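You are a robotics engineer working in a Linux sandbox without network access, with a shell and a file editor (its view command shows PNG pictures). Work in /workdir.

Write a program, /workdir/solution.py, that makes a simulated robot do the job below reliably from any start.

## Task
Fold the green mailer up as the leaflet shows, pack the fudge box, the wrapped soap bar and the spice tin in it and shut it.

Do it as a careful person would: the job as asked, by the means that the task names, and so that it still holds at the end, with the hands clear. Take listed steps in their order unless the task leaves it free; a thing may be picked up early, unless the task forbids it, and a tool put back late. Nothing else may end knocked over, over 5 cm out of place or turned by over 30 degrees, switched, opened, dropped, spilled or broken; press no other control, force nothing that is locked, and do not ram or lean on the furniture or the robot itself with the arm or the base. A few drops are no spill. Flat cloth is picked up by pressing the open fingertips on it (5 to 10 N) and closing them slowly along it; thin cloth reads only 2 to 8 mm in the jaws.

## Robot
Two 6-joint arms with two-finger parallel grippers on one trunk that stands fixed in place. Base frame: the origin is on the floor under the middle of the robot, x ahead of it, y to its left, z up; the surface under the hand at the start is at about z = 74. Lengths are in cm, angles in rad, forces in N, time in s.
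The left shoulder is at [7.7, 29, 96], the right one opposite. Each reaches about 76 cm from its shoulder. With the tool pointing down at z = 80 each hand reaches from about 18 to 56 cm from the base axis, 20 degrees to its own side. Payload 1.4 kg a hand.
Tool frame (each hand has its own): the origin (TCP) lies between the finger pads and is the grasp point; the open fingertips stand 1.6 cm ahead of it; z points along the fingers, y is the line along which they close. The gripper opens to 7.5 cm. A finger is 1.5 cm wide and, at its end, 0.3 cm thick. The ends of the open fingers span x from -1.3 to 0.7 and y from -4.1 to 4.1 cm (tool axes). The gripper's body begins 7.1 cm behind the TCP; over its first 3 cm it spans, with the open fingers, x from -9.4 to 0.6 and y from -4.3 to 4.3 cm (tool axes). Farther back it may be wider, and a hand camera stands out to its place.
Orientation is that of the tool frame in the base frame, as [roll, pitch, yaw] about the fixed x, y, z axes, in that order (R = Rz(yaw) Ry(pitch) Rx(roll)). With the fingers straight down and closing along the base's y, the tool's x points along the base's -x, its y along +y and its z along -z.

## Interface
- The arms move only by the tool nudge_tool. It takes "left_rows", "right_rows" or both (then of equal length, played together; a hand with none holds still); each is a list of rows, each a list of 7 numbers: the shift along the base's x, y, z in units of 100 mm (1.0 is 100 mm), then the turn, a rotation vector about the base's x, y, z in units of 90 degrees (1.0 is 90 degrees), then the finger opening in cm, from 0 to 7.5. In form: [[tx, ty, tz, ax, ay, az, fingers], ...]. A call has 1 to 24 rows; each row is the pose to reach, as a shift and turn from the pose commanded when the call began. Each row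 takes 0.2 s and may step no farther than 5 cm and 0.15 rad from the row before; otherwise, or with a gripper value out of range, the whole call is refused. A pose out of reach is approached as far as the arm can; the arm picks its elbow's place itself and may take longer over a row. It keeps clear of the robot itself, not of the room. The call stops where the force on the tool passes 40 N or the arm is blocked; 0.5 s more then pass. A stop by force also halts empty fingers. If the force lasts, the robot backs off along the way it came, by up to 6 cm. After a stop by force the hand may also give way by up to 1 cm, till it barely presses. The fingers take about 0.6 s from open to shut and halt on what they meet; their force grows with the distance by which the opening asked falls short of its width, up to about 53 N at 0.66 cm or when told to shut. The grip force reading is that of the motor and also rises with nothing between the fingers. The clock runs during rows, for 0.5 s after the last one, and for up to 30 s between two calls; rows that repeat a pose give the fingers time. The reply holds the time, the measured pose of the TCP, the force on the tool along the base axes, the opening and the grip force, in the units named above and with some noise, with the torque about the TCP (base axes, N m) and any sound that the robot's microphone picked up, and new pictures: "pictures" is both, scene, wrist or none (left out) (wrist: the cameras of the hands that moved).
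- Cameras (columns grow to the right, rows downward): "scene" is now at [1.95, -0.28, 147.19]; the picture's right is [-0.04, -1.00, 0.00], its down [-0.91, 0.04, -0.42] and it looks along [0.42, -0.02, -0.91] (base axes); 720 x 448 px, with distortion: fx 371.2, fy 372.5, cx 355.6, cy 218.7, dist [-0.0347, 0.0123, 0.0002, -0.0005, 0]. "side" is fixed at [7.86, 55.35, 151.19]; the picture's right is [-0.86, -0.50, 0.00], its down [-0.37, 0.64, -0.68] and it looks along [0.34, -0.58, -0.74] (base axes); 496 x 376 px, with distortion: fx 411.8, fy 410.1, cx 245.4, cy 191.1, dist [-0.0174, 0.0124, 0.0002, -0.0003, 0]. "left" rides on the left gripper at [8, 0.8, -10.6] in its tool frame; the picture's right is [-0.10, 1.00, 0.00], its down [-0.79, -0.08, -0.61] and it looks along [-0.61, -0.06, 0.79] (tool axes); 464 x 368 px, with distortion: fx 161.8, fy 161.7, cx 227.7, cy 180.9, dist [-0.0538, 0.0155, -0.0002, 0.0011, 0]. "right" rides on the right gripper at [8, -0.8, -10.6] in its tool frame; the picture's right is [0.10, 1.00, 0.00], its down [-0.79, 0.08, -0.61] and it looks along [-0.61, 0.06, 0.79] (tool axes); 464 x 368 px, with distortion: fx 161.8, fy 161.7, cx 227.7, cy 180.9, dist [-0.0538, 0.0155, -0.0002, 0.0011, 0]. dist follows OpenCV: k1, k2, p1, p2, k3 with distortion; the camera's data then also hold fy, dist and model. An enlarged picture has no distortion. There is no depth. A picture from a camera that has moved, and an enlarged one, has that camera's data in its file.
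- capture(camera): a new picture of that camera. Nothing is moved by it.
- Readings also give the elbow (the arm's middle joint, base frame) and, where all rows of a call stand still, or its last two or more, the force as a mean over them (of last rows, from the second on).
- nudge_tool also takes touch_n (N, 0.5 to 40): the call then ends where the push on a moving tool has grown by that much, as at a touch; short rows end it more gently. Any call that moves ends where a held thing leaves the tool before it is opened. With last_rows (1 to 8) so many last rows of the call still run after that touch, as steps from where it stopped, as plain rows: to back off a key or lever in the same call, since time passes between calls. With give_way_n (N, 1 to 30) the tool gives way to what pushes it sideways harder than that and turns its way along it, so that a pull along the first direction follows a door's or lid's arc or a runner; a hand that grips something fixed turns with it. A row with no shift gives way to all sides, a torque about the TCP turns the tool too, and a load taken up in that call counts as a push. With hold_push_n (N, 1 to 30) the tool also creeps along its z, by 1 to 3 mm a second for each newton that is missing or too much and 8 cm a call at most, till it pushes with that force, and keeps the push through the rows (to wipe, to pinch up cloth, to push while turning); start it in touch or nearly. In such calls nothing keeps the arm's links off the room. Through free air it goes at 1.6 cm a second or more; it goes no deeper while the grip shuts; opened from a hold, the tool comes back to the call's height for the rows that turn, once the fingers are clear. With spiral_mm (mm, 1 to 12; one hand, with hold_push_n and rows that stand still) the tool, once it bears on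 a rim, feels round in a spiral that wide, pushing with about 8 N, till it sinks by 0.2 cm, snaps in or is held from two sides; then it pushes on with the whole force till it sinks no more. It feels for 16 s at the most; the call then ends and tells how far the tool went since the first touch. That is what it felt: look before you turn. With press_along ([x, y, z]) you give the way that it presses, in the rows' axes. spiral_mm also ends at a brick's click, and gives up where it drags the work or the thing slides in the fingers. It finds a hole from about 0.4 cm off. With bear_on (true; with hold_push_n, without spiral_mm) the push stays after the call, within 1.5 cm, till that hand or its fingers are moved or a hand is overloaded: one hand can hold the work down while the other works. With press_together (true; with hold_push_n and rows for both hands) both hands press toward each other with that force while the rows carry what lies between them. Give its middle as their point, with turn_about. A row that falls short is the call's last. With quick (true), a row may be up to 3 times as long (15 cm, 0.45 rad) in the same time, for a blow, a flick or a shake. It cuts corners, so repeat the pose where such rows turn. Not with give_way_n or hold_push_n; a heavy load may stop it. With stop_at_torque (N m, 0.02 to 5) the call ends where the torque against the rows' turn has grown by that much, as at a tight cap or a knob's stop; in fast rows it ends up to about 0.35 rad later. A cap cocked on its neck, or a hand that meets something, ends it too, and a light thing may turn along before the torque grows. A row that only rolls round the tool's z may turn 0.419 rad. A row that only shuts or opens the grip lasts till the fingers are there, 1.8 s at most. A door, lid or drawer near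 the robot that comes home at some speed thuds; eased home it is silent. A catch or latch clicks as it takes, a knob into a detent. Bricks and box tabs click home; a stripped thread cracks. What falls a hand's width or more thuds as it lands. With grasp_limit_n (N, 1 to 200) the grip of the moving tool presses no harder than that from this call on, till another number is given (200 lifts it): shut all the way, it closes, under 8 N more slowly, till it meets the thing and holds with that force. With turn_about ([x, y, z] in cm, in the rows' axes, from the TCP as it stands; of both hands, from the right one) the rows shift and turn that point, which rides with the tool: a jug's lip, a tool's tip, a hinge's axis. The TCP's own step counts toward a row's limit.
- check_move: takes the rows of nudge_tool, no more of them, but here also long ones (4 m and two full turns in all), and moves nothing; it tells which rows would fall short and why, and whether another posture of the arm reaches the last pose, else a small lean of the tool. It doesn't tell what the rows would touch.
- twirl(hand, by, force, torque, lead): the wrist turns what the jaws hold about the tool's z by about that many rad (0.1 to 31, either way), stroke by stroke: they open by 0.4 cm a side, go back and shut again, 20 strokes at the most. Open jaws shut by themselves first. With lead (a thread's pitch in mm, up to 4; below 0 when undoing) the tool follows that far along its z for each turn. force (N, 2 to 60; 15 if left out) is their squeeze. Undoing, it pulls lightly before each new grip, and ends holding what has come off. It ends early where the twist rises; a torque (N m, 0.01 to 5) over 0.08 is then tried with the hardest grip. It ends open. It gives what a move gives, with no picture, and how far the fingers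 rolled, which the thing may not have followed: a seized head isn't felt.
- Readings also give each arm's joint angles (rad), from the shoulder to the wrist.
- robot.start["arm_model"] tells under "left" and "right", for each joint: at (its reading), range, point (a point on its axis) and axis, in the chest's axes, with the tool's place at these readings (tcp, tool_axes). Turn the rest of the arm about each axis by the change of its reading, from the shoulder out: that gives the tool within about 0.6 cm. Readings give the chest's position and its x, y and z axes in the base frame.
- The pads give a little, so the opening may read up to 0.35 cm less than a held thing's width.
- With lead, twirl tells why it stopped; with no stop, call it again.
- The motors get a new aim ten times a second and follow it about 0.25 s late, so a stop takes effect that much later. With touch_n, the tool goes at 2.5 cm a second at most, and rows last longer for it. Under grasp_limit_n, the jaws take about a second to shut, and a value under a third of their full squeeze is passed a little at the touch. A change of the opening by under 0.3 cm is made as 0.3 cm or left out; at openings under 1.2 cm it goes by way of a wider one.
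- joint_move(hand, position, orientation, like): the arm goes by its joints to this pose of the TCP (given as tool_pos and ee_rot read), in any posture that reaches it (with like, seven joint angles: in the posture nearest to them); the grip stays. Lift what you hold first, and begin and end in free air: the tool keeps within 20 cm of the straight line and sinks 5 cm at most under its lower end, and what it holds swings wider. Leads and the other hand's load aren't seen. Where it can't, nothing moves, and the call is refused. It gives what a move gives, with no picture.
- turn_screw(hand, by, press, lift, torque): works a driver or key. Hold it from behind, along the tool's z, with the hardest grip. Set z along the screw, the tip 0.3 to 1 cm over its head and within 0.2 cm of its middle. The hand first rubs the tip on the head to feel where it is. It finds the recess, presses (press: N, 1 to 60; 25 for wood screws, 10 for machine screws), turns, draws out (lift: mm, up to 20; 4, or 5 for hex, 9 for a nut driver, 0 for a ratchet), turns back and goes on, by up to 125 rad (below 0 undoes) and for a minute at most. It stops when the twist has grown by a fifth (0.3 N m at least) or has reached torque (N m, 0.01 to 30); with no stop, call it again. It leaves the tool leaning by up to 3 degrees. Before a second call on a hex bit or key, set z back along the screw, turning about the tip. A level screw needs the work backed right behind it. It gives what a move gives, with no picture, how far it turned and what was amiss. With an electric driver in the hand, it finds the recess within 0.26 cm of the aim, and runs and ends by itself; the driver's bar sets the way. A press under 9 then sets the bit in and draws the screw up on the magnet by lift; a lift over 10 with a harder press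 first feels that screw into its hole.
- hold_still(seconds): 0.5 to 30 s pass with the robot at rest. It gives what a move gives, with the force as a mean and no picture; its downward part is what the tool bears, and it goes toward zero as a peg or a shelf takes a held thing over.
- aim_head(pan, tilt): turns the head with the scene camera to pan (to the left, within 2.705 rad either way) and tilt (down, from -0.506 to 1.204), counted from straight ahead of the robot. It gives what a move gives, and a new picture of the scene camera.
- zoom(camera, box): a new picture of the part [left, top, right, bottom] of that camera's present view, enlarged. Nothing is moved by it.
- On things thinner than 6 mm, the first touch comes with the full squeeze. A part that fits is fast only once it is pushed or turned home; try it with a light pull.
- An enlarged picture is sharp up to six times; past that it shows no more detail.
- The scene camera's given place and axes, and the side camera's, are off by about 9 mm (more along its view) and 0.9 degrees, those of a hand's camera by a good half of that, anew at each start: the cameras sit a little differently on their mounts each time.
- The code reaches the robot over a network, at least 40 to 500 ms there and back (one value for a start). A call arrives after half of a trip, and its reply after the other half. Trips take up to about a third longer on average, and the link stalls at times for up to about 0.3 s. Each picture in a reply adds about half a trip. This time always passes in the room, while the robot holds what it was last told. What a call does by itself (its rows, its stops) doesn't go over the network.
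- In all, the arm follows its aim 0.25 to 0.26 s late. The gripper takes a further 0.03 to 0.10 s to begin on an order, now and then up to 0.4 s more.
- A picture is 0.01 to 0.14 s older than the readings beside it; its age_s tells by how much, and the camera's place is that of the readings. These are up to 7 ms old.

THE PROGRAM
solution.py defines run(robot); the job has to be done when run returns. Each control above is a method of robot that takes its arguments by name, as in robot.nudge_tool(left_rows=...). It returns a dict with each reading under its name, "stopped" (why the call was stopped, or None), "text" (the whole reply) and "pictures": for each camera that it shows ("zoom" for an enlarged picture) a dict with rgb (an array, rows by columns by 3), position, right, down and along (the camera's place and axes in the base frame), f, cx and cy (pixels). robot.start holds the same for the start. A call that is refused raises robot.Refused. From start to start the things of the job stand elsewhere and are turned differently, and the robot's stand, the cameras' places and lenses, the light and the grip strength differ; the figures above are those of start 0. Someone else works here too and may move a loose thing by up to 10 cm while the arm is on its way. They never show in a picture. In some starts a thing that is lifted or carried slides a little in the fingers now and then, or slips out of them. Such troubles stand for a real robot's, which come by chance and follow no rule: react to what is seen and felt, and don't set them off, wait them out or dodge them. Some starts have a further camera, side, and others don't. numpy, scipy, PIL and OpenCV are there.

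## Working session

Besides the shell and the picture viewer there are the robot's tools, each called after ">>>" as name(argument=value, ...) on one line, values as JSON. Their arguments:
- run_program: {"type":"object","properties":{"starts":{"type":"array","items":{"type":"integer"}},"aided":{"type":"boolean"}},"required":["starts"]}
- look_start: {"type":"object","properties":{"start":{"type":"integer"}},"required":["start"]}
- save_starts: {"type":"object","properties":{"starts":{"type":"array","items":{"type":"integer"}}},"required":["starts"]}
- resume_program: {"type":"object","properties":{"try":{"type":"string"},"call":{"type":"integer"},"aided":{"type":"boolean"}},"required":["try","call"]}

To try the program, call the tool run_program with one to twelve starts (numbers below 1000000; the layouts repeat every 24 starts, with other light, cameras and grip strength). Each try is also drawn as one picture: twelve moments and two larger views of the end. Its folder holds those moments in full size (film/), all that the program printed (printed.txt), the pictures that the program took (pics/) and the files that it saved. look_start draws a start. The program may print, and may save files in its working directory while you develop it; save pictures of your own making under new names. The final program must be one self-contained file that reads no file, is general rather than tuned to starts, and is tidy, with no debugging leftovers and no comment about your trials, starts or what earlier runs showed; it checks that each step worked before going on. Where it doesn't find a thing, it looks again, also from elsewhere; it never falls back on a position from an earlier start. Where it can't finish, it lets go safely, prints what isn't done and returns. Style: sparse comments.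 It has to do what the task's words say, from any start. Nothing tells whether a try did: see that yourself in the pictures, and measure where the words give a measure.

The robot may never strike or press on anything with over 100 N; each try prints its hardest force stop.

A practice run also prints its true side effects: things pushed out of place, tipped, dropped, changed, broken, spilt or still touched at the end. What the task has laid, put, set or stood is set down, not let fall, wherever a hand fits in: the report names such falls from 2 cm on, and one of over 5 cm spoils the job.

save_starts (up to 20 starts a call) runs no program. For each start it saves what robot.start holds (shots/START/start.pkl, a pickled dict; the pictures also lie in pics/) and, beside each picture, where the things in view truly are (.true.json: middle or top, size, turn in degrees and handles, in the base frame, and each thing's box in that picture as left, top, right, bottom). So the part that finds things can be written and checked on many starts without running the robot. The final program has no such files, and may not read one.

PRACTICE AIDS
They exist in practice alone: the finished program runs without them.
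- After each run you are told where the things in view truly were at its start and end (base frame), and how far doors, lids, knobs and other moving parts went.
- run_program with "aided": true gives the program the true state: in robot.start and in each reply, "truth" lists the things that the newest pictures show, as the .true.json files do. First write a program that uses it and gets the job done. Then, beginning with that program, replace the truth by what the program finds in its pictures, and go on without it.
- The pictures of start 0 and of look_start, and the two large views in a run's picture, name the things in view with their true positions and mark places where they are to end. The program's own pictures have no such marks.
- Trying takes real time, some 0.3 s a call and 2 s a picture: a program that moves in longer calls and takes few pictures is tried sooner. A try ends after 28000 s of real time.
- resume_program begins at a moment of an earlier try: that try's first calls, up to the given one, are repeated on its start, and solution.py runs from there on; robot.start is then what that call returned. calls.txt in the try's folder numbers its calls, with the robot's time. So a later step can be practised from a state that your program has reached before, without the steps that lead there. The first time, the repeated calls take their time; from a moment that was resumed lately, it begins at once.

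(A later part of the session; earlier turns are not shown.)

```bash
cd /workdir; cat src/f_job.py | head -420
```

```text
# ---------------------------------------------------------------- the job

# Room that the mailer and the fingers need on the table, as half widths and spans of v.
LID_FLAT = [(14.8, -11.8, 22.5), (8.5, 20, 28.3)]
ROOM_FLAT, ROOM_CREASED = LID_FLAT + [(22.9, -5.4, 5.4), (25.3, -2, 4)], LID_FLAT + [(20, -5.4, 5.4)]
ROOM_WALLED, ROOM_BOX = [(23, -6, 6), (15.5, -8, 10)], [(15, -12, 10)]


def inner_roll(m, h):
    return m[h + " top"] + m[h + " inner"]


class Hands:
    """Moves that all steps share."""

    def __init__(self, robot):
        self.body = Body(robot)
        self.eyes = Eyes(self.body)
        self.m, self.edge, self.clutter, self.goods, self.holding = None, None, np.zeros((0, 3)), [], {}

    @property
    def latched(self):
        return [h for h in HANDS if self.m[h + " outer"] > 78]

    def things(self):
        return np.concatenate([self.clutter] + [good.surface() for good in self.goods])

    def room(self, h):
        other = self.body.arm[OTHER[h]]
        return Room(np.r_[self.things(), self.m.surface()], other.kin.spheres(other.q, other.width))

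    def awkwardness(self, h, goals):
        """For each goal, how far it is out of reach and how near it brings the arm to things."""
        kin, room, costs = self.body.arm[h].kin, self.room(h), []
        for goal in goals:
            q, miss = kin.reach(goal)
            centres, radii = kin.spheres(q, goal.grip)
            costs.append(30 * miss + (np.maximum(2.5 + radii - room.clearance(centres), 0) ** 2).sum() + abs(q[5]))
        return costs

    def go(self, goals, load=0, **options):
        ways = {h: self.room(h).route(self.body.arm[h], goal, load) for h, goal in goals.items()}
        self.body.move(ways, 3.5, **options)

    def one(self, h, goals, speed, rest=0, **options):
        self.body.move({h: goals}, speed, rest, **options)

    def both(self, pose, ways, speed, rest=0):
        """Both hands through the poses with these arguments."""
        self.body.move({h: [pose(h, *args) for args in ways] for h in HANDS}, speed, rest)

    def approach(self, goals, distance):
        self.go({h: goal.backed(distance) for h, goal in goals.items()})
        self.body.move({h: [goal] for h, goal in goals.items()}, 2.5)

    def park(self, *hands):
        away = [h for h in hands if norm(self.body.arm[h].here.p - parked(h).p) > 4]
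        if away:
            self.go({h: parked(h) for h in away})
        for h in hands:
            if self.body.arm[h].adrift:
                self.body.anchor(h)

    def hold(self, h, tip, z, x, press):
        """Holds the mailer down with shut fingers, and sees where it lies then."""
        goal = self.m.goal(h, vec(*tip, CARD), z, x, 0)
        self.approach({h: goal.backed(2)}, 8)
        self.holding[h] = goal.pushing(-press * Z)
        self.one(h, [goal, self.holding[h]], 1, 1)
        self.look({"base": 0})

    def release(self):
        for h in list(self.holding):
            goal = self.holding.pop(h)
            self.one(h, [goal.slack(), goal.backed(10)], 2)

    def let_go(self):
        """After a stop: opens the fingers a little and draws the hands back the way they point, a holding one last."""
        order, self.holding = sorted(HANDS, key=lambda h: h in self.holding), {}
        for h in order:
            arm = self.body.arm[h]
            arm.contact = TIP
            if norm(arm.here.p - parked(h).p) > 4:
                loose = arm.here.opened(min(7.5, arm.width + 2))
                for goal in (loose, loose.backed(8), loose.raised(9), loose.shifted(6 * (Z - Y * SIDE[h]))):
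                    with suppress(Stopped):
                        self.one(h, [goal], 1.5, 2, grasp_limit_n=200)
                        if goal is not loose and arm.point()[2] > TABLE + 7:
                            break

    def withdraw(self):
        for _ in range(3):
            self.let_go()
            with suppress(Stopped):
                return self.park(*HANDS)
        raise Stuck("a hand is caught")

    def look(self, expected=None, moved=False):
        expected = expected or {}
        self.m = self.eyes.mailer(self.m.folded(expected), expected)

    def sweep(self, h, pose, start, legs, speed=1.2):
        """Folds a panel leg by leg, pushing harder where the hand lags, while the other hand holds against it."""
        gain, hold = 1, self.holding[OTHER[h]]
        for leg in ([start], *legs):
            folds = [fold for fold in leg if fold >= start]
            if folds:
                goals = [pose(fold, gain) for fold in folds]
                self.body.move({h: goals, OTHER[h]: [hold.pushing(-0.6 * goal.force * (X + Y)) for goal in goals]}, speed)
                push = pose(folds[-1], 1).force - pose(folds[-1], 0).force
                if norm(push) > 1:
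                    gain = np.clip(self.body.arm[h].exerted @ push / (push @ push), 0.8, 1.8)
        self.one(OTHER[h], [hold], 1)

    def crowding(self, places, needs):
        """For each place, by how much other things intrude on the room that is needed there."""
        x, y, turn = places.T[..., None]
        things = np.unique(np.round(self.things()[:, :2]), axis=0)
        (c, s), dx, dy = cos_sin(turn), things[:, 0] - x, things[:, 1] - y
        u, v = np.abs(dx * s - dy * c), dx * c + dy * s
        gaps = [np.maximum(u - half, np.maximum(low - v, v - high)).min(1, initial=9) for half, low, high in needs]
        return np.maximum(1.5 - np.array(gaps), 0).sum(0)

    def best_place(self, needs, nearest, farthest, turns=(0,)):
        xs = np.arange(nearest + 0.5, farthest + 3.1, 0.5)
        places = np.stack(np.meshgrid(xs, np.arange(-5, 5.1), turns), -1).reshape(-1, 3)
        x, y, turn = places.T
        wanted = np.clip(self.m.x, nearest + 1, max(nearest + 1, farthest - 1))
        costs = 4 * self.crowding(places, needs) + np.maximum(x - farthest, 0) + 0.3 * np.abs(y) + 0.2 * np.abs(turn)
        return self.m.at(*places[np.argmin(costs + 0.05 * np.abs(x - wanted))])

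    def bring(self, needs, nearest, farthest, turns=(0,)):
        """Slides the mailer to where it lies square, between these distances and clear of other things."""
        for slack in (0, 0.5, 1, 1.5):
            m, to = self.m, self.best_place(needs, nearest, farthest, turns)
            here, there = self.crowding(np.array([m.state[:3], to.state[:3]]), needs)
            if (nearest - 0.5 - slack / 2 < m.x < max(farthest, to.x) + 1 + slack and here < there + 0.8 + slack
                    and abs(m.y) < max(abs(to.y), 2) + 2 + slack and abs(m.turn) < max(abs(to.turn) + 4, 8) + 3 * slack):
                return
            self.slide_box(to) if self.latched else self.slide_blank(to)
            self.m = to
            self.park(*HANDS)
            self.look(moved=True)
            if needs is ROOM_FLAT:
                self.find_goods()

    def slide_blank(self, to):
        m = self.m
        v, span = (-2.3, 7.5) if m["front"] > 45 else (np.clip(38 - m.x, -2, 9 if m["back"] < 5 else 1), 8.5)
        spots = {h: vec(0, v, CARD) + rot(Z, -(m.turn + to.turn) / 2) @ X * span * SIDE[h] for h in HANDS}

        def on(h, place, z=0, force=TCP):
            R = to.goal(h, TCP, slant(10, 10), FRONT).R
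            return Goal(place.point(spots[h] + z * Z) - R @ TIP, R, 0, force)

        self.approach({h: on(h, m).backed(2) for h in HANDS}, 7)
        self.both(on, [(m,), (m, 0, -5 * Z)], 1.5, 1)
        change = to.state[:3] - m.state[:3]
        count = int(max(norm(change[:2]), abs(change[2]) / 5) / 2.5) + 2
        for share in [*(np.arange(count) + 1) / count, 1, 1]:
            place = m.at(*m.state[:3] + change * vec(min(1, 1.5 * share), min(1, 1.5 * share), share))
            pull = {h: np.clip(arm.exerted, -6, 6) * (X + Y) for h, arm in self.body.arm.items()}
            self.body.move({h: [on(h, place, 0, pull[h] - 5 * Z)] for h in HANDS}, 1.5)
            if share == 1 and max(norm(arm.shortfall[:2]) for arm in self.body.arm.values()) < 0.7:
                break
        ends = {h: on(h, to).shifted(-arm.shortfall) for h, arm in self.body.arm.items()}
        self.body.move({h: [end.pushing(-5 * Z), end, end.backed(9)] for h, end in ends.items()}, 2)

    def slide_box(self, to):
        m, h = self.m, "left" if self.m.y + to.y > 0 else "right"
        self.approach({h: astride_front(m, h, 4.5)}, 7)
        self.one(h, [astride_front(m, h, grip) for grip in (2, 0)], 1, 3)
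        self.one(h, [astride_front(to, h, 0)], 1, 1)
        self.body.settle(h)
        self.body.fingers({h: 3})
        self.one(h, [astride_front(to, h, 3).backed(7)], 2)

    def find_goods(self):
        view = self.eyes.survey()
        free = (GRID[..., 0] > self.edge + 1) & (GRID[..., 0] < 66) & (np.abs(GRID[..., 1]) < 54)
        free &= cv2.dilate(silhouette(view, self.m), np.ones((5, 5))) == 0
        free &= Room(self.clutter).clearance(np.dstack([GRID, np.full(free.shape, TABLE + 5)])) > 1
        self.goods = [good for kind, count in self.unpacked.items() for good in self.eyes.goods(kind, count, free)]


class Job(Hands):
    def __init__(self, robot):
        super().__init__(robot)
        self.unpacked, self.packed = {"block": 2, "tin": 1}, []

    def achieve(self, what, done, step, *args, expected=None, tries=4):
        """Repeats a step, and looks after each try, till it is seen to be done."""
        for _ in range(tries):
            if done(self.m):
                return
            try:
                step(*args)
                self.park(*(h for h in HANDS if h not in self.holding))
                self.release()
                self.park(*HANDS)
            except Stopped as why:
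                print(f"{step.__name__} was stopped: {why}")
                self.withdraw()
            self.look(expected)
        if not done(self.m):
            raise Stuck(what)

    def run(self):
        self.size_up()
        self.fold_tray()
        for kind, u in (("block", 5.4), ("block", -5.4), ("tin", 0)):
            count = len(self.packed)
            self.achieve("not all goods are packed", lambda m: len(self.packed) > count, self.pack, kind, u, tries=6)
        self.shut_lid()

    def size_up(self):
        self.body.move({h: [parked(h)] for h in HANDS}, 3.5)
        self.park(*HANDS)
        for pan, tilt in ((0, 1.12), (0, 0.95), (0.3, 1.1), (-0.3, 1.1)):
            view = self.eyes.survey(pan, tilt)
            score, blank = locate(view, Mailer([40, 0, 0]), range(-180, 180, 6))
            if score > 0.5:
                break
        else:
            raise Stuck("the mailer wasn't found")
        blank = self.eyes.gauge_head(locate(view, blank, range(-4, 5))[1])
        place, sights = blank.at(np.clip(blank.x + 3, 36.5, 41), np.clip(blank.y, -4, 4)), {h: [] for h in HANDS}
        for sight in SIGHTS:
            self.both(lambda h: place.goal(h, *sight, 0), [()], 4, 1)
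            for h in HANDS:
                sights[h] += self.eyes.sight(h, blank)
        self.m = self.eyes.gauge_arms(blank, sights)
        self.park(*HANDS)
        view = self.eyes.survey()
        self.edge = min(table_edge(view, self.m), self.m.x - 13)
        self.clutter = clutter(view, self.m)
        self.find_goods()
        self.look()

    # ------------------------------------------------------------ the tray

    def fold_tray(self):
        self.achieve("the inner walls aren't raised", lambda m: min(inner_roll(m, h) for h in HANDS) > 22,
                     self.raise_inner_walls, expected={f"{h} {part}": 20 for h in HANDS for part in ("top", "inner")})
        self.achieve("the long creases aren't started", lambda m: min(m["front"], m["back"]) > 9,
                     self.start_creases, expected={"front": 15, "back": 14, "base": 14})
        self.achieve("the front wall isn't up", lambda m: m["front"] > 74, self.fold_front, expected={"front": 82})
        self.achieve("the back wall isn't raised", lambda m: m["back"] > 36, self.raise_back, expected={"back": 50, "base": 0})
        self.achieve("the back wall isn't up", lambda m: m["back"] > 74, self.fold_back, expected={"back": 82})
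        for h in ("right", "left"):
            ears = [f"{h} {wall} ear" for wall in ("back", "front")]
            self.achieve(f"the {h} ears aren't in", lambda m: min(m[ear] for ear in ears) > 66,
                         self.fold_ears, h, expected=dict.fromkeys(ears, 82))
        for h in ("left", "right"):
            self.achieve(f"the {h} outer wall isn't up", lambda m: m[h + " outer"] > 28, self.lift_side, h, expected={h + " outer": 43})
        for h in sorted(HANDS, key=lambda h: self.m[h + " wing"] - SIDE[h]):
            parts = [f"{h} {part}" for part in ("outer", "top", "inner", "front ear", "back ear")] + ["front", "back"]
            self.achieve(f"the {h} wing is in the way", lambda m: m[h + " wing"] < 6 or not self.latched,
                         self.push_wing_back, h, expected={h + " wing": -4})
            self.achieve(f"the {h} inner wall isn't rolled in", lambda m: m[h + " outer"] > 78 and inner_roll(m, h) > 160,
                         self.roll_side, h, expected=dict.fromkeys(parts, 89))

    def raise_inner_walls(self):
        """Squeezes the blank between its ends and leads the ends upward, so that the inner walls fold."""
        self.bring(ROOM_FLAT, max(30, self.edge + 8), 44, (-10, -5, 0, 5, 10))
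        m = self.m
        start = {h: inner_roll(m, h) if inner_roll(m, h) > 9 else 0 for h in HANDS}
        u, z = dict.fromkeys(HANDS, 22.5), {h: -0.7 if start[h] else 0 for h in HANDS}

        def edge(h, fold, gap, push, lift):
            return at_side_edge(m, h, max(fold, start[h]), u[h] + gap, z[h], push, lift * (fold >= start[h]))

        def tips(axis):
            return {h: m.local(arm.point(finger(7.5, -SIDE[h])), h)[axis] for h, arm in self.body.arm.items() if not start[h]}

        self.go({h: edge(h, 0, 1.6, 0, 0).raised(4) for h in HANDS})
        self.both(edge, [(0, 1.6, 0, 0), (0, 1.6, 0, -6)], 1, 1)
        z.update(tips(2))
        if max(z.values()) > 1:
            raise Stopped("a finger came down on something")
        self.both(edge, [(0, 1.6, 0, -1), (0, 0, 2, -1.5), (0, 0, 6, -2), (0, 0, 11, -4)], 1)
        u.update(tips(0))
        self.both(edge, [(fold, 0, push, min(1.2, fold / 10)) for fold, push in
                         ((8, 11), (18, 11), (30, 10), (42, 9), (55, 8), (70, 7), (85, 6))] + [(85, 0, 0, 0)], 1.5)
        self.both(lambda h, tip, tilt: m.goal(h, tip, lean(tilt), FRONT, 7.5, at=finger(7.5, -1)),
                  [((17.5, 0, 8), 5), ((23, 0, 8), 20)], 1.5)

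    def start_creases(self):
        """Holds the blank by its inner walls and bends its front wall and then its back wall against the table."""
        m, edge = self.m, self.edge
        end = self.best_place(ROOM_CREASED, max(32.5, edge + 15), max(34, edge + 16.5))

        def held(h, x, pitch, lift, slope, front, grip=0, depth=4.2):
            return round_inner_wall(end.at(x, end.y).pitched(pitch, lift), h, depth, grip, slope, front)

        self.go({h: round_inner_wall(m, h, -2, 7.5, 50, -12) for h in HANDS})
        self.both(lambda h, *args: round_inner_wall(m, h, *args), [(4.2, 7.5, 58, -12)], 2)
        self.both(lambda h, *args: round_inner_wall(m, h, *args), [(4.2, grip, 58, -12) for grip in (7.5, 4, 0)], 0.7, 2)
        if min(arm.width for arm in self.body.arm.values()) < 0.08:
            raise Stopped("an inner wall isn't in the fingers")
        first, nose, tail = max(31, edge + 13), max(37.5, edge + 16), max(30, edge + 8)
        self.both(held, [(ramp(pitch, [0, 58], [first, nose]), -pitch, ramp(pitch, [0, 25, 58], [0.3, -1.3, -1]), 50, -12)
                         for pitch in (0, 12, 25, 42, 58)] + [((nose + tail) / 2, -30, 1, 50, -12), (tail, 0, 0, 55, -12)], 1.5)
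        self.body.fingers(dict.fromkeys(HANDS, 1.5), 2)
        front = ramp(tail, [31, 37], [12, 24])
        self.both(held, [(tail, 0, 0, 55, front, 1.5)], 1.5)
        self.body.fingers(dict.fromkeys(HANDS, 0), 2)
        self.both(held, [(tail - pitch / 25, pitch, ramp(pitch, [0, 25], [0, -0.8]), 65, front) for pitch in (0, 15, 33, 52)]
                  + [(tail, 25, 1, 60, front), (end.x + 0.8, 0, 0.3, 42, front)], 1.5)
        self.m = end
        self.body.fingers(dict.fromkeys(HANDS, 2.5), 2)
        self.both(held, [(end.x, 0, 0, 42, front, 3.5, 2), (end.x, 0, 0, 45, front, 4, -4)], 2)

    def fold_front(self):
        self.bring(ROOM_CREASED, max(32.5, self.edge + 14.5), max(35, self.edge + 17))
        self.hold("left", (4, 1.7), slant(18, 0), FRONT, 26)
        m, h = self.m, "right"

        def pressing(fold, force):
            return at_front_wall(m, h, fold, 0).pushing(m.R @ vec(0, 0.3, -1) * force)

        near = at_front_wall(m, h, m["front"], 0, 1.8).slack()
        self.go({h: near.raised(7)})
        self.one(h, [near], 2.5)
        self.sweep(h, lambda *args: at_front_wall(m, h, *args), m["front"], ((27, 38), (50, 62), (72, 85), (100, 115), (130, 142)), 1)
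        self.one(h, [pressing(142, 10), pressing(148, 19), pressing(154, 25)], 1, 5)
        clear = at_front_wall(m, h, 80, 0, 1.5)
        self.one(h, [pressing(145, 8)] + [at_front_wall(m, h, fold, 0) for fold in (120, 100, 80)] + [clear, clear.raised(8)], 2)
        self.m = m.folded({"front": 82})

    def freer_hand(self):
        return min(HANDS, key=lambda h: self.awkwardness(h, [under_lid(self.m, h, 20, 0, 13, 16.5)])[0] + SIDE[h])

    def raise_back(self):
        self.bring(ROOM_CREASED, max(31.5, self.edge + 4.5), max(33.5, self.edge + 6.5))
        h = self.freer_hand()
        self.hold(OTHER[h], (5.5, -2.5), slant(5, 3), OUTWARD, 22)
        m, start = self.m, self.m["back"]

        def under(fold, gain=0):
            return under_lid(m, h, fold, gain, 13, ramp(fold, [20, 60], [9, 6.5]))

        beside, clear = under_lid(m, h, start, 0, 13, 16.5, 0.3), under_lid(m, h, 48, 0, 13, 18)
        self.go({h: beside.raised(5)})
        self.one(h, [beside, under(start)], 1.8)
        self.sweep(h, under, start, ((35, 50), (65, 80), (92, 102)))
        self.one(h, [under(85), under(65), under(48), clear, clear.raised(5)], 2.5)
        self.m = m.folded({"back": 50})

    def fold_back(self):
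        self.bring(ROOM_WALLED, max(31.5, self.edge + 4.5), max(34.5, self.edge + 6.5))
        h = self.freer_hand()
        self.hold(OTHER[h], (15.6, -1), slant(32, 0), FRONT, 22)
        m, start = self.m, self.m["back"] + 5

        def under(fold, gain=0):
            return under_lid(m, h, fold, gain, ramp(fold, [60, 80, 110, 135], [11, 13, 13, 9.5]), ramp(fold, [20, 70, 120], [10.5, 7, 3]))

        self.go({h: under_lid(m, h, start, 0, 11, 17, 1)})
        self.sweep(h, under, start, ((75, 90), (105, 120, 135)))
        self.one(h, [on_back_wall(m, h, *args) for args in ((138, 7, 2), (139, 4.6, 3))], 1, 1)
        self.one(h, [on_back_wall(m, h, *args) for args in ((145, 5, 18), (150, 5, 24))], 1, 6)
        self.one(h, [on_back_wall(m, h, 140, 4.8, 4), on_back_wall(m, h, 132, 8, 0), under(115), under(95), under(80),
                     under_lid(m, h, 80, 0, 11, 17)], 2)
        self.m = m.folded({"back": 82})

    def hold_inside(self, h):
        self.bring(ROOM_WALLED, max(37.5, self.edge + 11), max(40.5, self.edge + 13))
        self.hold(h, (6.5, 0.3), *tilted(0, 31), 20)

    def hold_side(self, h):
        self.go({h: astride_side(self.m, h, 9, 3.5)})
        self.one(h, [astride_side(self.m, h, 0.5, 3.5)], 1.5)
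        self.body.settle(h)
        self.one(h, [astride_side(self.m, h, *args) for args in ((0, 1.5), (0, 0, 5))], 1.5, 3)
        self.look()

    def leave_sides(self, *hands):
        self.body.fingers(dict.fromkeys(hands, 3))
        self.body.move({h: [astride_side(self.m, h, back, 3) for back in (0.7, 9)] for h in hands}, 1.5)

    def fold_ears(self, h):
        self.hold_inside(OTHER[h])
        for wall in ("back", "front"):
            m, ear = self.m, f"{h} {wall} ear"
            if m[ear] < 70:
                self.approach({h: at_ear(m, h, wall, m[ear], 0, 1.5)}, 4 if wall == "back" else 7)
                self.sweep(h, lambda *args: at_ear(m, h, wall, *args), m[ear], ((20, 45, 70), (90, 115, 135), (150, 160)))
                back = [at_ear(m, h, wall, fold, 0) for fold in (150, 125, 100, 78)]
                self.one(h, back + [back[-1].backed(8)], 2)
                self.m = m.folded({ear: 82})
                self.park(h)
                self.look({ear: 82})

    def push_wing_back(self, h):
        self.hold_side(OTHER[h])
        m = self.m
        way = [m.goal(h, (12.8, v, 12.5), slant(25, 55), FRONT, 0, push * Y) for v, push in ((1, 0), (4.5, 0), (9, 3))]
        self.approach({h: way[0]}, 3)
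        self.one(h, way[1:] + way[:1], 1.5)
        self.park(h)
        self.leave_sides(OTHER[h])

    def lift_side(self, h):
        self.hold_inside(OTHER[h])
        m, start = self.m, max(self.m[h + " outer"], 0)
        slope = max(48, start + inner_roll(m, h) + 4)

        def side(fold, least, *args):
            return lifting_side(m, h, max(fold, start), max(least, slope - 48 + min(least, 48)), *args)

        self.go({h: side(0, 44, 9, 5)})
        self.one(h, [side(0, 46, 5, 4.5), side(0, 48, 2.8, 1.5), side(0, 48, 2.8, 0)], 1.5, 3)
        self.one(h, [side(*args, 2.8, 0, 2) for args in ((10, 50), (30, 60), (50, 70), (70, 82), (92, 92))], 1.5)
        self.one(h, [side(70, 82, 2.8, 0), side(50, 75, 2.8, 0), side(50, 75, 2.8, 4), side(50, 75, 8, 4.5)], 2)
        self.m = m.folded({h + " outer": 43})

    def roll_side(self, h):
        other, first = OTHER[h], not self.latched
        self.hold_inside(other) if first else self.hold_side(other)
```

```bash
cd /workdir; sed -n 419,620p src/f_job.py
```

```text
        other, first = OTHER[h], not self.latched
        self.hold_inside(other) if first else self.hold_side(other)
        m = self.m
        raising = ((20.5, 4, 55, 4.5), (13.6, 4, 55, 4.5, 1.5), (12, 4.6, 42, 4.5, 1.5, 1), (10.6, 4.6, 28, 4.5, 1.5, 2))
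        rolling = ((10.3, 3.8, 10, 4.5, 1, 4), (10.1, 3, 3, 3.8, 0, 4), (10.1, 2.4, 0, 2.5, 0, 3), (10.2, 2.4, 0, 1.5, 0, 2))
        self.go({h: rolling_side(m, h, 23, 7, 45, 4.5)})
        self.one(h, [rolling_side(m, h, *raising[0])], 2.5)
        self.one(h, [rolling_side(m, h, *args) for args in raising[1:] + ((10.5, 4.6, 25, 4.5, 0.5, 2),)], 1)
        self.m = m.folded({h + " outer": 85, h + " top": 60, h + " inner": 60})
        if first:
            self.release()
            self.stand_wall(other, "front")
            self.free_wall(other, "front")
            self.stand_wall(other, "back")
        for args in rolling:
            self.one(h, [rolling_side(m, h, *args)], 1, 1)
        self.m = m.folded({h + " outer": 90, h + " top": 90, h + " inner": 90})
        if first:
            self.free_wall(other, "back")
            self.park(other)
        if self.seat(h):
            return self.leave_sides(*([h] if first else HANDS))
        if first:
            self.hold(other, (6.5, 0.3), *tilted(0, 31), 20)
        self.one(h, [rolling_side(m, h, *args[:4]) for args in (raising + rolling)[::-1]] + [rolling_side(m, h, 25, 7, 45, 4.5)], 1.5)
        self.m = m.folded({h + " top": 35, h + " inner": 70})
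        self.park(h)
        self.release() if first else self.leave_sides(other)

    def stand_wall(self, h, wall):
        """Stands a long wall upright by its ear, so that the other ears lie low enough for the inner wall to pass."""
        m, fold = self.m, np.clip(self.m[wall], 55, 88)
        self.approach({h: round_ear(m, h, wall, fold, 4, u=9.9).backed(2)}, 6)
        self.one(h, [round_ear(m, h, wall, fold, 4, u=9.9)], 1.5)
        self.one(h, [round_ear(m, h, wall, fold, grip) for grip in (2, 0)], 1, 4, grasp_limit_n=15)
        self.one(h, [round_ear(m, h, wall, (fold + 92) / 2, 0, 6), round_ear(m, h, wall, 92, 0, 11 if wall == "front" else 16)], 1, 2)

    def free_wall(self, h, wall):
        loose = round_ear(self.m, h, wall, 90, 3)
        self.one(h, [loose.opened(0), loose], 1, 2, grasp_limit_n=200)
        self.one(h, [loose.backed(8)], 2)

    def seat(self, h):
        """Presses the ridge down with the palm and leans the hand inward, so that the tabs slide into their slots."""
        arm, clicked = self.body.arm[h], False
        arm.contact, arm.grip = PALM, 1.5
        self.one(h, [on_ridge(self.m, h, 7, 0)], 1, 2)
        for press, inward in ((10, 0), (14, 0), (14, 4), (14, 7), (14, 10), (20, 10), (26, 10), (26, 6), (26, 2),
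                              (8, 6), (8, 11), (17, 11), (26, 11), (20, 5), (18, 0), (18, 5), (18, 9), (24, 13), (24, 7)):
            self.one(h, [on_ridge(self.m, h, 6.5, press, inward)], 1, 4, grasp_limit_n=16)
            if clicked := "click" in self.body.heard:
                break
        self.one(h, [on_ridge(self.m, h, 6.6, 8), on_ridge(self.m, h, 7, 0)], 1, grasp_limit_n=200)
        arm.contact = TIP
        return clicked

    # ------------------------------------------------------------ the goods

    def pack(self, kind, u):
        self.bring(ROOM_BOX, max(38, self.edge + 11), max(42, self.edge + 13))
        self.find_goods()
        found = [good for good in self.goods if good.kind == kind]
        if not found:
            return
        good = min(found, key=lambda good: good.centre[0])
        h, m = "left" if good.centre[1] > 0 else "right", self.m
        self.goods.remove(good)
        foot, width = good.centre * (X + Y) + TABLE * Z, good.size[1]
        axes = [rot(Z, good.turn + turn) for turn in range(0, 360, 30 if kind == "tin" else 180)]
        taking = [round_good(kind, foot, R, 7.5) for R in axes]
        taking = taking[np.argmin(self.awkwardness(h, taking))]
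        self.go({h: taking.raised(7)}, grasp_limit_n=20)
        self.one(h, [taking], 2)
        self.body.settle(h)
        if norm(self.body.arm[h].shortfall) > 0.7 or not self.in_jaws(h, good):
            raise Stopped("the good isn't between the fingers")
        self.body.fingers({h: 0}, 6)
        if abs(self.body.arm[h].width - width + 0.1) > 0.45:
            raise Stopped("the good isn't gripped right")
        if kind == "tin":
            axes = m.R @ rot(X, 10) @ frame(Z, OUTWARD * SIDE[h])
        else:
            axes = m.R @ rot(Y, -12 * np.sign(u)) @ frame(Z, FRONT)
        laying = round_good(kind, m.point(vec(u, 0.35, 0.85)), axes, 0)
        above = laying.shifted(8.5 * axes[:, 2] + m.R @ FRONT * (0 if kind == "tin" else 0.8))
        self.one(h, [taking.opened(0).raised(6)], 2, carrying=True)
        self.go({h: above}, 4.2, carrying=True)
        self.body.settle(h)
        self.one(h, [laying], 1.2, carrying=True)
        self.body.settle(h)
        self.body.fingers({h: width + 0.7}, grasp_limit_n=200)
        self.one(h, [above.opened(width + 0.7)], 1.5)
        self.unpacked[kind] -= 1
        self.packed.append(kind)

    def in_jaws(self, h, good):
        self.eyes.wrist(h)
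        return True

    # ------------------------------------------------------------ the lid

    def shut_lid(self):
        self.goods, wings = [], [h + " wing" for h in HANDS]
        for h in HANDS:
            self.achieve(f"the {h} wing isn't bent", lambda m: m[h + " wing"] > 55, self.bend_wing, h, expected={h + " wing": 66})
        self.achieve("the flap isn't bent", lambda m: m["flap"] > 50, self.bend_flap, "right", expected={"flap": 62})
        self.achieve("the lid isn't shut", lambda m: lid_tilt(m) > 84, self.tuck_lid, "right",
                     expected={"lid": 90, "flap": 88, **dict.fromkeys(wings, 90)}, tries=1)

    def square_up(self):
        self.bring(ROOM_BOX, max(38.5, self.edge + 11), max(43, self.edge + 13))
        return self.m

    def bend_wing(self, hand):
        """Grips the wing and turns it far in, while the other hand holds the mailer by the other wing."""
        m = self.square_up()
        start = {h: m[h + " wing"] for h in HANDS}

        def wing(h, fold, grip, r=4):
            if h == hand:
                return round_wing(m, h, max(fold, start[h]), 51, grip, r)
            return round_wing(m, h, min(start[h], max(start[h] - 22, 175 - fold)), 70, grip, r)

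        self.go({h: wing(h, -20, 6, 9) for h in HANDS})
        self.both(wing, [(-20, 6)], 2.5)
        self.both(wing, [(-20, 2), (-20, 0)], 1, 4)
        self.both(wing, [(fold, 0) for fold in (20, 45, 70, 95, 115, 132)], 1.5, 2)
        self.both(wing, [(fold, 0) for fold in (105, 85, 70)], 1.5)
        self.body.fingers(dict.fromkeys(HANDS, 3))
        self.both(wing, [(68, 3, 10)], 2.5)
        self.m = m.folded({hand + " wing": 66})

    def bend_flap(self, h):
        m = self.square_up()
        start = max(12, lid_tilt(m) + m["flap"])
        self.go({h: at_flap(m, h, start + 16, 6, 8)})
        self.one(h, [at_flap(m, h, start + 8, 6)], 2.5)
        self.one(h, [at_flap(m, h, start, grip) for grip in (2, 0)], 1, 3)
        self.one(h, [at_flap(m, h, fold, 0, press=5, lid=-fold / 20) for fold in (25, 40, 55, 70, 82) if fold > start or fold > 80], 1.5)
        self.one(h, [at_flap(m, h, fold, grip, s, press, 0, tilt) for fold, grip, s, press, tilt in (
            (82, 2, 2.8, 5, 75), (88, 5, 3.1, 5, 58), (105, 7, 3.1, 5.5, 45), (124, 7, 2.9, 6, 45))], 1.2, 2)
        self.one(h, [at_flap(m, h, fold, 7, s, tilt=45) for fold, s in ((110, 3.2), (85, 3.4), (60, 5), (50, 8))], 2)
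        self.m = m.folded({"flap": 62})

    def lower_lid(self):
        """Sweeps both wings in between loosely held jaws and leads the lid forward, till they are inside the side walls."""
        m = self.square_up()
        start = lid_tilt(m)

        def lid(h, *args):
            return round_lid(m, h, *args)

        self.go({h: lid(h, start, 18, 3, 4.5, 8.5) for h in HANDS})
        self.both(lid, [(start, 14, 3, 4.5)], 2.5)
        self.body.settle(*HANDS)
        self.both(lid, [(start, *args) for args in ((11.5, 3, 4.5), (8.6, 3, 4.4), (7, 2.6, 3.6), (6.1, 1.95, 2.1))], 1, 1)
        self.both(lid, [(fold, 6.1, 1.95, 2.1, 6.8, fold / 30) for fold in (12, 25, 37, 47) if fold > min(start, 40)], 1.5, 2)
        self.m = m.folded({"lid": 46, **{h + " wing": 88 for h in HANDS}})

    def leave_wing(self, h):
        self.one(h, [round_lid(self.m, h, 46, *args) for args in ((6.6, 2.4, 3.6), (11, 2.3, 3.6), (18, 2.2, 3.6, 8))], 1.3)

    def tuck_lid(self, h):
        """Pinches the flap under over the lid's corner, lowers it behind the front wall and presses the lid home."""
        self.lower_lid()
        self.leave_wing(h)
        m, arm = self.m, self.body.arm[h]
        bending = [over_corner(m, h, 46, *args) for args in (
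            (m["flap"], 4, 5, 4, 0, 10), (85, 4.1, 5, 1.5, 1, 5), (104, 4.2, 5, 0.7, 1.5), (118, 4.2, 5, 0, 1.5))]
        self.approach({h: bending[0]}, 4)
        self.one(h, bending[1:], 1, 1)
        self.leave_wing(OTHER[h])
        for args in ((50, 126, 4.1, 5, 0, 2), (60, 126, 3.9, 5.5, 0, 3), (71, 123, 3.6, 6, 0, 4)):
            self.one(h, [over_corner(m, h, *args)], 1, 1)
        if arm.shortfall[2] < -1.2:
            self.one(h, bending[::-1] + [bending[0].backed(5)], 1.2)
            return
        for args in ((73, 6.3, 4, 8, 5.3), (76, 6.5, 5, 3), (86, 7, 7), (93, 7, 12, -3)):
            self.one(h, [on_lid(m, h, *args)], 1, 2)
        self.one(h, [on_lid(m, h, 90, 6.5), on_lid(m, h, 90, 6.5).raised(8)], 2)
        self.m = m.folded({"lid": 90, "flap": 88})


def run(robot):
    job = Job(robot)
    try:
        job.run()
    except (Stuck, Stopped) as why:
        print(f"Not finished: {why}")
        job.let_go()
    else:
        print("The mailer is folded, packed and shut.")
```

```bash
cd /workdir; cat src/a_motion.py
```

```text
"""Folds the green mailer, packs the fudge, the soap and the tin in it, and shuts it."""
import copy
import re
from contextlib import suppress

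import cv2
import numpy as np
from scipy import ndimage
from scipy.optimize import least_squares
from scipy.spatial.transform import Rotation

HANDS = ("left", "right")
SIDE = {"left": -1, "right": 1}
OTHER = {"left": "right", "right": "left"}
TABLE = 74.0
rad, ramp, norm = np.radians, np.interp, np.linalg.norm


class Stopped(Exception):
    """A move was cut short."""


class Stuck(Exception):
    """A step could not be done."""


def vec(*values):
    return np.array(values, float)


def unit(v):
    return np.asarray(v, float) / norm(v)


def turned(vector):
    return cv2.Rodrigues(np.asarray(vector, float))[0]


def rotvec(R):
    return Rotation.from_matrix(R).as_rotvec()


def rot(axis, degrees):
    return turned(unit(axis) * rad(degrees))


def cos_sin(degrees):
    return np.cos(rad(degrees)), np.sin(rad(degrees))


def frame(z, x):
    z = unit(z)
    x = unit(x - z * (x @ z))
    return np.stack([x, np.cross(z, x), z], 1)


def twist(point, axis):
    S = np.zeros((4, 4))
    S[:3, :3] = np.cross(np.eye(3), axis)
    S[:3, 3] = np.cross(point, axis)
    return S


def swings(twists, angles):
    a = np.asarray(angles)[..., None, None]
    return np.eye(4) + np.sin(a) * twists + (1 - np.cos(a)) * (twists @ twists)


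def carried(T, points):
    return (T[..., :3, :3] @ points[..., None])[..., 0] + T[..., :3, 3]


X, Y, Z = np.eye(3)
TCP, TIP, PALM, CAMERA = vec(0, 0, 0), vec(0, 0, 1.6), vec(0.6, 0, -7.1), vec(8, 0, -11.7)


# ---------------------------------------------------------------- the arms

class Kinematics:
    JOINTS = [0, 1, 3, 4, 5, 6]

    def __init__(self, model, chest):
        self.at = np.array(model["at"])[self.JOINTS]
        self.low, self.high = np.array(model["range"])[self.JOINTS].T
        self.point = np.array(model["point"])[self.JOINTS] + chest
        self.axis = np.array([unit(model["axis"][i]) for i in self.JOINTS])
        self.tcp = np.array(model["tcp"]) + chest
        self.R = Rotation.from_matrix(np.array(model["tool_axes"]).T).as_matrix()
        self.twists = np.array([twist(p, a) for p, a in zip(self.point, self.axis)])

    def corrected(self, offsets, shift, tilt):
        new, B, foot = copy.copy(self), turned([*tilt, 0]), self.point[0]
        new.at, new.axis, new.R = self.at - offsets, self.axis @ B.T, B @ self.R
        new.point, new.tcp = ((p - foot) @ B.T + foot + shift for p in (self.point, self.tcp))
        new.twists = np.array([twist(p, a) for p, a in zip(new.point, new.axis)])
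        return new

    def links(self, q):
        T = swings(self.twists, q - self.at)
        for i in range(1, 6):
            T[..., i, :, :] = T[..., i - 1, :, :] @ T[..., i, :, :]
        return T

    def pose(self, q):
        T = self.links(q)[..., 5, :, :]
        return carried(T, self.tcp), T[..., :3, :3] @ self.R

    def jacobian(self, q, at=TCP):
        T = self.links(q)
        axes = (T[:, :3, :3] @ self.axis[..., None])[..., 0]
        return np.cross(axes, carried(T[5], self.tcp + self.R @ at) - carried(T, self.point)), axes

    def solve(self, p, R, q):
        low = np.maximum(self.low + 0.04, [-9, -9, 0.35, -9, -9, -9])
        for _ in range(50):
            pq, Rq = self.pose(q)
            miss = np.r_[p - pq, 20 * rotvec(R @ Rq.T)]
            if norm(miss) < 3e-3:
                break
            levers, axes = self.jacobian(q)
            J = np.r_[levers.T, 20 * axes.T]
            step = J.T @ np.linalg.solve(J @ J.T + 0.5 * np.eye(6), miss)
            q = np.clip(q + step * min(1, 0.4 / (np.abs(step).max() + 1e-9)), low, self.high - 0.04)
        return q, norm(miss)

    def reach(self, goal):
        """The joint angles for a goal, sought from a middling posture, and by how much they miss it."""
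        ahead = goal.p - 20 * goal.R[:, 2] - self.point[0]
        home = self.point[3] - self.point[0]
        pan = np.arctan2(np.cross(home, ahead) @ self.axis[0], home[:2] @ ahead[:2])
        seeds = [vec(self.at[0] + pan, 0.5, 1.7, 1.0, 1.57, roll) for roll in (0, -1.4, 1.4)]
        return min((self.solve(goal.p, goal.R, q) for q in seeds), key=lambda found: round(found[1], 2))

    def spheres(self, q, grip, load=0):
        """Balls that fill the hand, a load of that radius in it, and the forearm."""
        balls = [(0, 0, 0.5, load)] if load else []
        for z, back, thick in ((1.3, 0.9, 0.35), (0.2, 1.7, 0.5), (-1.2, 2.9, 0.75), (-2.6, 4.2, 1.1), (-4, 5.6, 1.6), (-5.6, 7.8, 2.3)):
            balls += [(x, side * (grip + thick) / 2, z, max(thick / 2, 0.4))
                      for x in np.linspace(0.4 - back, 0.2, int(back / 1.7) + 2) for side in (-1, 1)]
        wide = max(5, grip / 2 + 2.7) - 1.5
        balls += [(x, y, -8.6, 1.7) for x in np.linspace(-8.1, -0.7, 5) for y in np.linspace(-wide, wide, 4)]
        balls += [(-4.4, 0, z, 3.2) for z in (-12, -14.5, -17)] + [(x, 0, -12.8, 0.9) for x in (0, 2, 4, 6)] + [(8.7, 0, -11.7, 2.5)]
        balls, T = np.array(balls), self.links(q)
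        hand = (balls[:, :3] @ self.R.T + self.tcp) @ T[..., 5, :3, :3].swapaxes(-1, -2) + T[..., 5, None, :3, 3]
        mix = np.zeros((9, 6))
        mix[:6, 2], mix[:6, 3] = np.linspace(1, 0, 6), np.linspace(0, 1, 6)
        mix[6:, 3], mix[6:, 4], mix[6:, 5] = (0.5, 0, 0), (0.5, 1, 0), (0, 0, 1)
        return np.concatenate([hand, mix @ carried(T, self.point)], -2), np.r_[balls[:, 3], [4.2] * 9]


class Goal:
    """A pose of the TCP, a finger opening, and the force that the hand is to exert there."""

    def __init__(self, p, R, grip=None, force=(0, 0, 0), q=None):
        self.p, self.R, self.grip, self.force, self.q = np.asarray(p, float), R, grip, np.array(force, float), q

    def shifted(self, by):
        return Goal(self.p + by, self.R, self.grip)

    def raised(self, by):
        return self.shifted(Z * by)

    def backed(self, by):
        return self.shifted(-self.R[:, 2] * by)

    def slack(self):
        return self.shifted(0)

    def pushing(self, force):
        return Goal(self.p, self.R, self.grip, self.force + force)

    def opened(self, grip):
        return Goal(self.p, self.R, grip, self.force)


class Arm:
    """Turns wanted poses into commands that allow for the joints' friction and softness."""
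    FRICTION = vec(0.005, 0.017, 0.014, 0.018, 0.018, 0.015)
    STIFFNESS = vec(80, 80, 80, 10, 10, 10) * 100

    def __init__(self, hand, start):
        self.hand, self.contact = hand, TIP
        self.nominal = self.kin = Kinematics(start["arm_model"][hand], np.array(start["chest position"]))
        self.read(start)
        self.rebase()
        self.grip = 7.5

    def read(self, reply):
        h = self.hand
        self.reading = np.array(reply[h + "_tool_pos"], float), Rotation.from_euler("xyz", reply[h + "_ee_rot"]).as_matrix()
        self.joints, self.width = np.array(reply[h + "_joint angles"], float), reply[h + "_grip_width"]
        self.q = self.nominal.solve(*self.reading, self.joints[Kinematics.JOINTS])[0]

    def rebase(self):
        self.sent, self.want, self.lead, self.force = self.reading, self.q, np.zeros(6), np.zeros(3)
        self.adrift = True

    def point(self, at=TIP):
        p, R = self.kin.pose(self.q)
        return p + R @ at

    @property
    def here(self):
        return Goal(*self.kin.pose(self.q), self.grip)

    @property
    def shortfall(self):
        p, R = self.kin.pose(self.want)
        return p + R @ TIP - self.point()

    @property
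    def exerted(self):
        """The force that the fingertips exert, judged by how far they fall short."""
        levers = self.kin.jacobian(self.q, TIP)[0]
        return self.force + np.linalg.solve(levers.T / self.STIFFNESS @ levers, self.shortfall)

    def path(self, goal, speed):
        """Joint angles and forces, row by row, from the last command to the goal."""
        q, (p, R) = self.want, self.kin.pose(self.want)
        if goal.q is not None:
            probe = self.kin.pose(np.linspace(q, goal.q, 7))[0]
            n = int(max(norm(np.diff(probe, axis=0), axis=1).sum() / speed, np.abs(goal.q - q).max() / 0.1)) + 1
            qs = np.linspace(q, goal.q, n + 1)
        else:
            turn = rotvec(goal.R @ R.T)
            n = int(max(norm(goal.p - p) / speed, norm(turn) / 0.08, norm(goal.force - self.force) / 4)) + 1
            qs = [q]
            for s in np.arange(1, n + 1) / n:
                qs.append(self.kin.solve(p + (goal.p - p) * s, turned(turn * s) @ R, qs[-1])[0])
        return np.c_[qs, np.linspace(self.force, goal.force, n + 1)]

    def command(self, q, force, grip):
        self.lead = np.clip(self.lead + (q - self.want) * 4, np.minimum(-self.FRICTION, self.lead),
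                            np.maximum(self.FRICTION, self.lead))
        self.want, self.force, self.grip = q, force, grip
        aim = q + self.lead + self.kin.jacobian(q, self.contact)[0] @ force / self.STIFFNESS
        p, R = self.nominal.pose(np.clip(aim, self.kin.low + 0.01, self.kin.high - 0.01))
        x, _, z = p + R @ CAMERA
        return p + X * max(0, ramp(z, [94, 100], [19, 10]) - x), R, grip

    def correction(self):
        error = self.want - self.q
        held, way = self.nominal.solve(*self.sent, self.q)[0] - self.q, np.sign(error)
        self.lead = np.where(np.abs(error) > 0.002, way * np.clip(held * way, 0.85 * self.FRICTION, 0.05), held - error)
        return self.command(self.want, self.force, self.grip)


class Body:
    def __init__(self, robot):
        self.robot, self.heard = robot, ""
        self.arm = {h: Arm(h, robot.start) for h in HANDS}

    def move(self, ways, speed=2.5, rest=0, **options):
        """Runs each hand through its goals; the hands reach their n-th goals together."""
        rows = {h: [] for h in ways}
        for i in range(max(map(len, ways.values()))):
            goals = {h: way[min(i, len(way) - 1)] for h, way in ways.items()}
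            paths = {h: self.arm[h].path(goal, speed) for h, goal in goals.items()}
            n = max(map(len, paths.values())) - 1
            for h, path in paths.items():
                arm, grip = self.arm[h], goals[h].grip
                grips = np.linspace(arm.grip, arm.grip if grip is None else grip, n + 1)
                states = np.array([ramp(np.linspace(0, len(path) - 1, n + 1), range(len(path)), c) for c in path.T]).T
                rows[h] += [arm.command(state[:6], state[6:], g) for state, g in zip(states[1:], grips[1:])]
        self.play({h: seq + seq[-1:] * rest for h, seq in rows.items()}, **options)

    def settle(self, *hands):
        for _ in range(2):
            off = [h for h in hands if norm(self.arm[h].shortfall) > 0.15]
            self.play({h: [self.arm[h].correction()] * 2 for h in off})

    def anchor(self, h):
        """A stop leaves the commanded pose only roughly known; a move by joints sets it outright."""
        arm, (p, R) = self.arm[h], self.arm[h].sent
        try:
            arm.read(self.robot.joint_move(hand=h, position=p.tolist(), like=arm.joints.tolist(),
                                           orientation=Rotation.from_matrix(R).as_euler("xyz").tolist()))
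            arm.adrift = False
        except self.robot.Refused:
            pass

    def fingers(self, grips, rest=3, **options):
        for h, grip in grips.items():
            self.arm[h].grip = grip
        self.play({h: [self.arm[h].sent + (grip,)] * rest for h, grip in grips.items()}, **options)

    def play(self, rows, carrying=False, **options):
        """Plays rows of commanded poses. Unless the hand is carrying, card that leaves the fingers is no loss."""
        self.heard = ""
        while any(rows.values()):
            rows, args = self.shortened(rows), dict(options)
            for h, seq in rows.items():
                p0, R0 = self.arm[h].sent
                args[h + "_rows"] = [[*map(float, (p - p0) / 10), *map(float, rotvec(R @ R0.T) / (np.pi / 2)), float(grip)]
                                     for p, R, grip in seq[:24]]
                self.arm[h].sent = seq[:24][-1][:2]
            reply = self.robot.nudge_tool(**args)
            self.heard += reply["text"]
            for arm in self.arm.values():
                arm.read(reply)
            played, lost = 24, re.search(r"stopped in row (\d+).*left the tool", reply["text"])
            short = [h for h in rows if h + " hand out of reach" in reply["text"]]
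            if lost and not carrying:
                played, count = int(lost.group(1)) - 1, max(map(len, rows.values()))
                for h, arm in self.arm.items():
                    rows.setdefault(h, [arm.sent + (arm.grip,)] * count)
                    arm.sent, arm.adrift = arm.reading, True
            elif reply["stopped"] or short:
                for h in HANDS if reply["stopped"] else short:
                    self.arm[h].rebase()
                raise Stopped(reply["stopped"] or "out of reach")
            rows = {h: seq[played:] for h, seq in rows.items()}

    def shortened(self, rows):
        """The same rows, with more put in wherever a step would be too long."""
        out, last = {h: [] for h in rows}, {h: self.arm[h].sent for h in rows}
        for step in zip(*rows.values()):
            step = dict(zip(rows, step))
            turn = {h: rotvec(step[h][1] @ last[h][1].T) for h in rows}
            n = 1 + int(max(max(norm(step[h][0] - last[h][0]) / 4.8, norm(turn[h]) / 0.145) for h in rows))
            for h, (p, R, grip) in step.items():
                p0, R0 = last[h]
                out[h] += [(p0 + (p - p0) * s, turned(turn[h] * s) @ R0, grip) for s in np.arange(1, n + 1) / n]
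                last[h] = (p, R)
        return out
```

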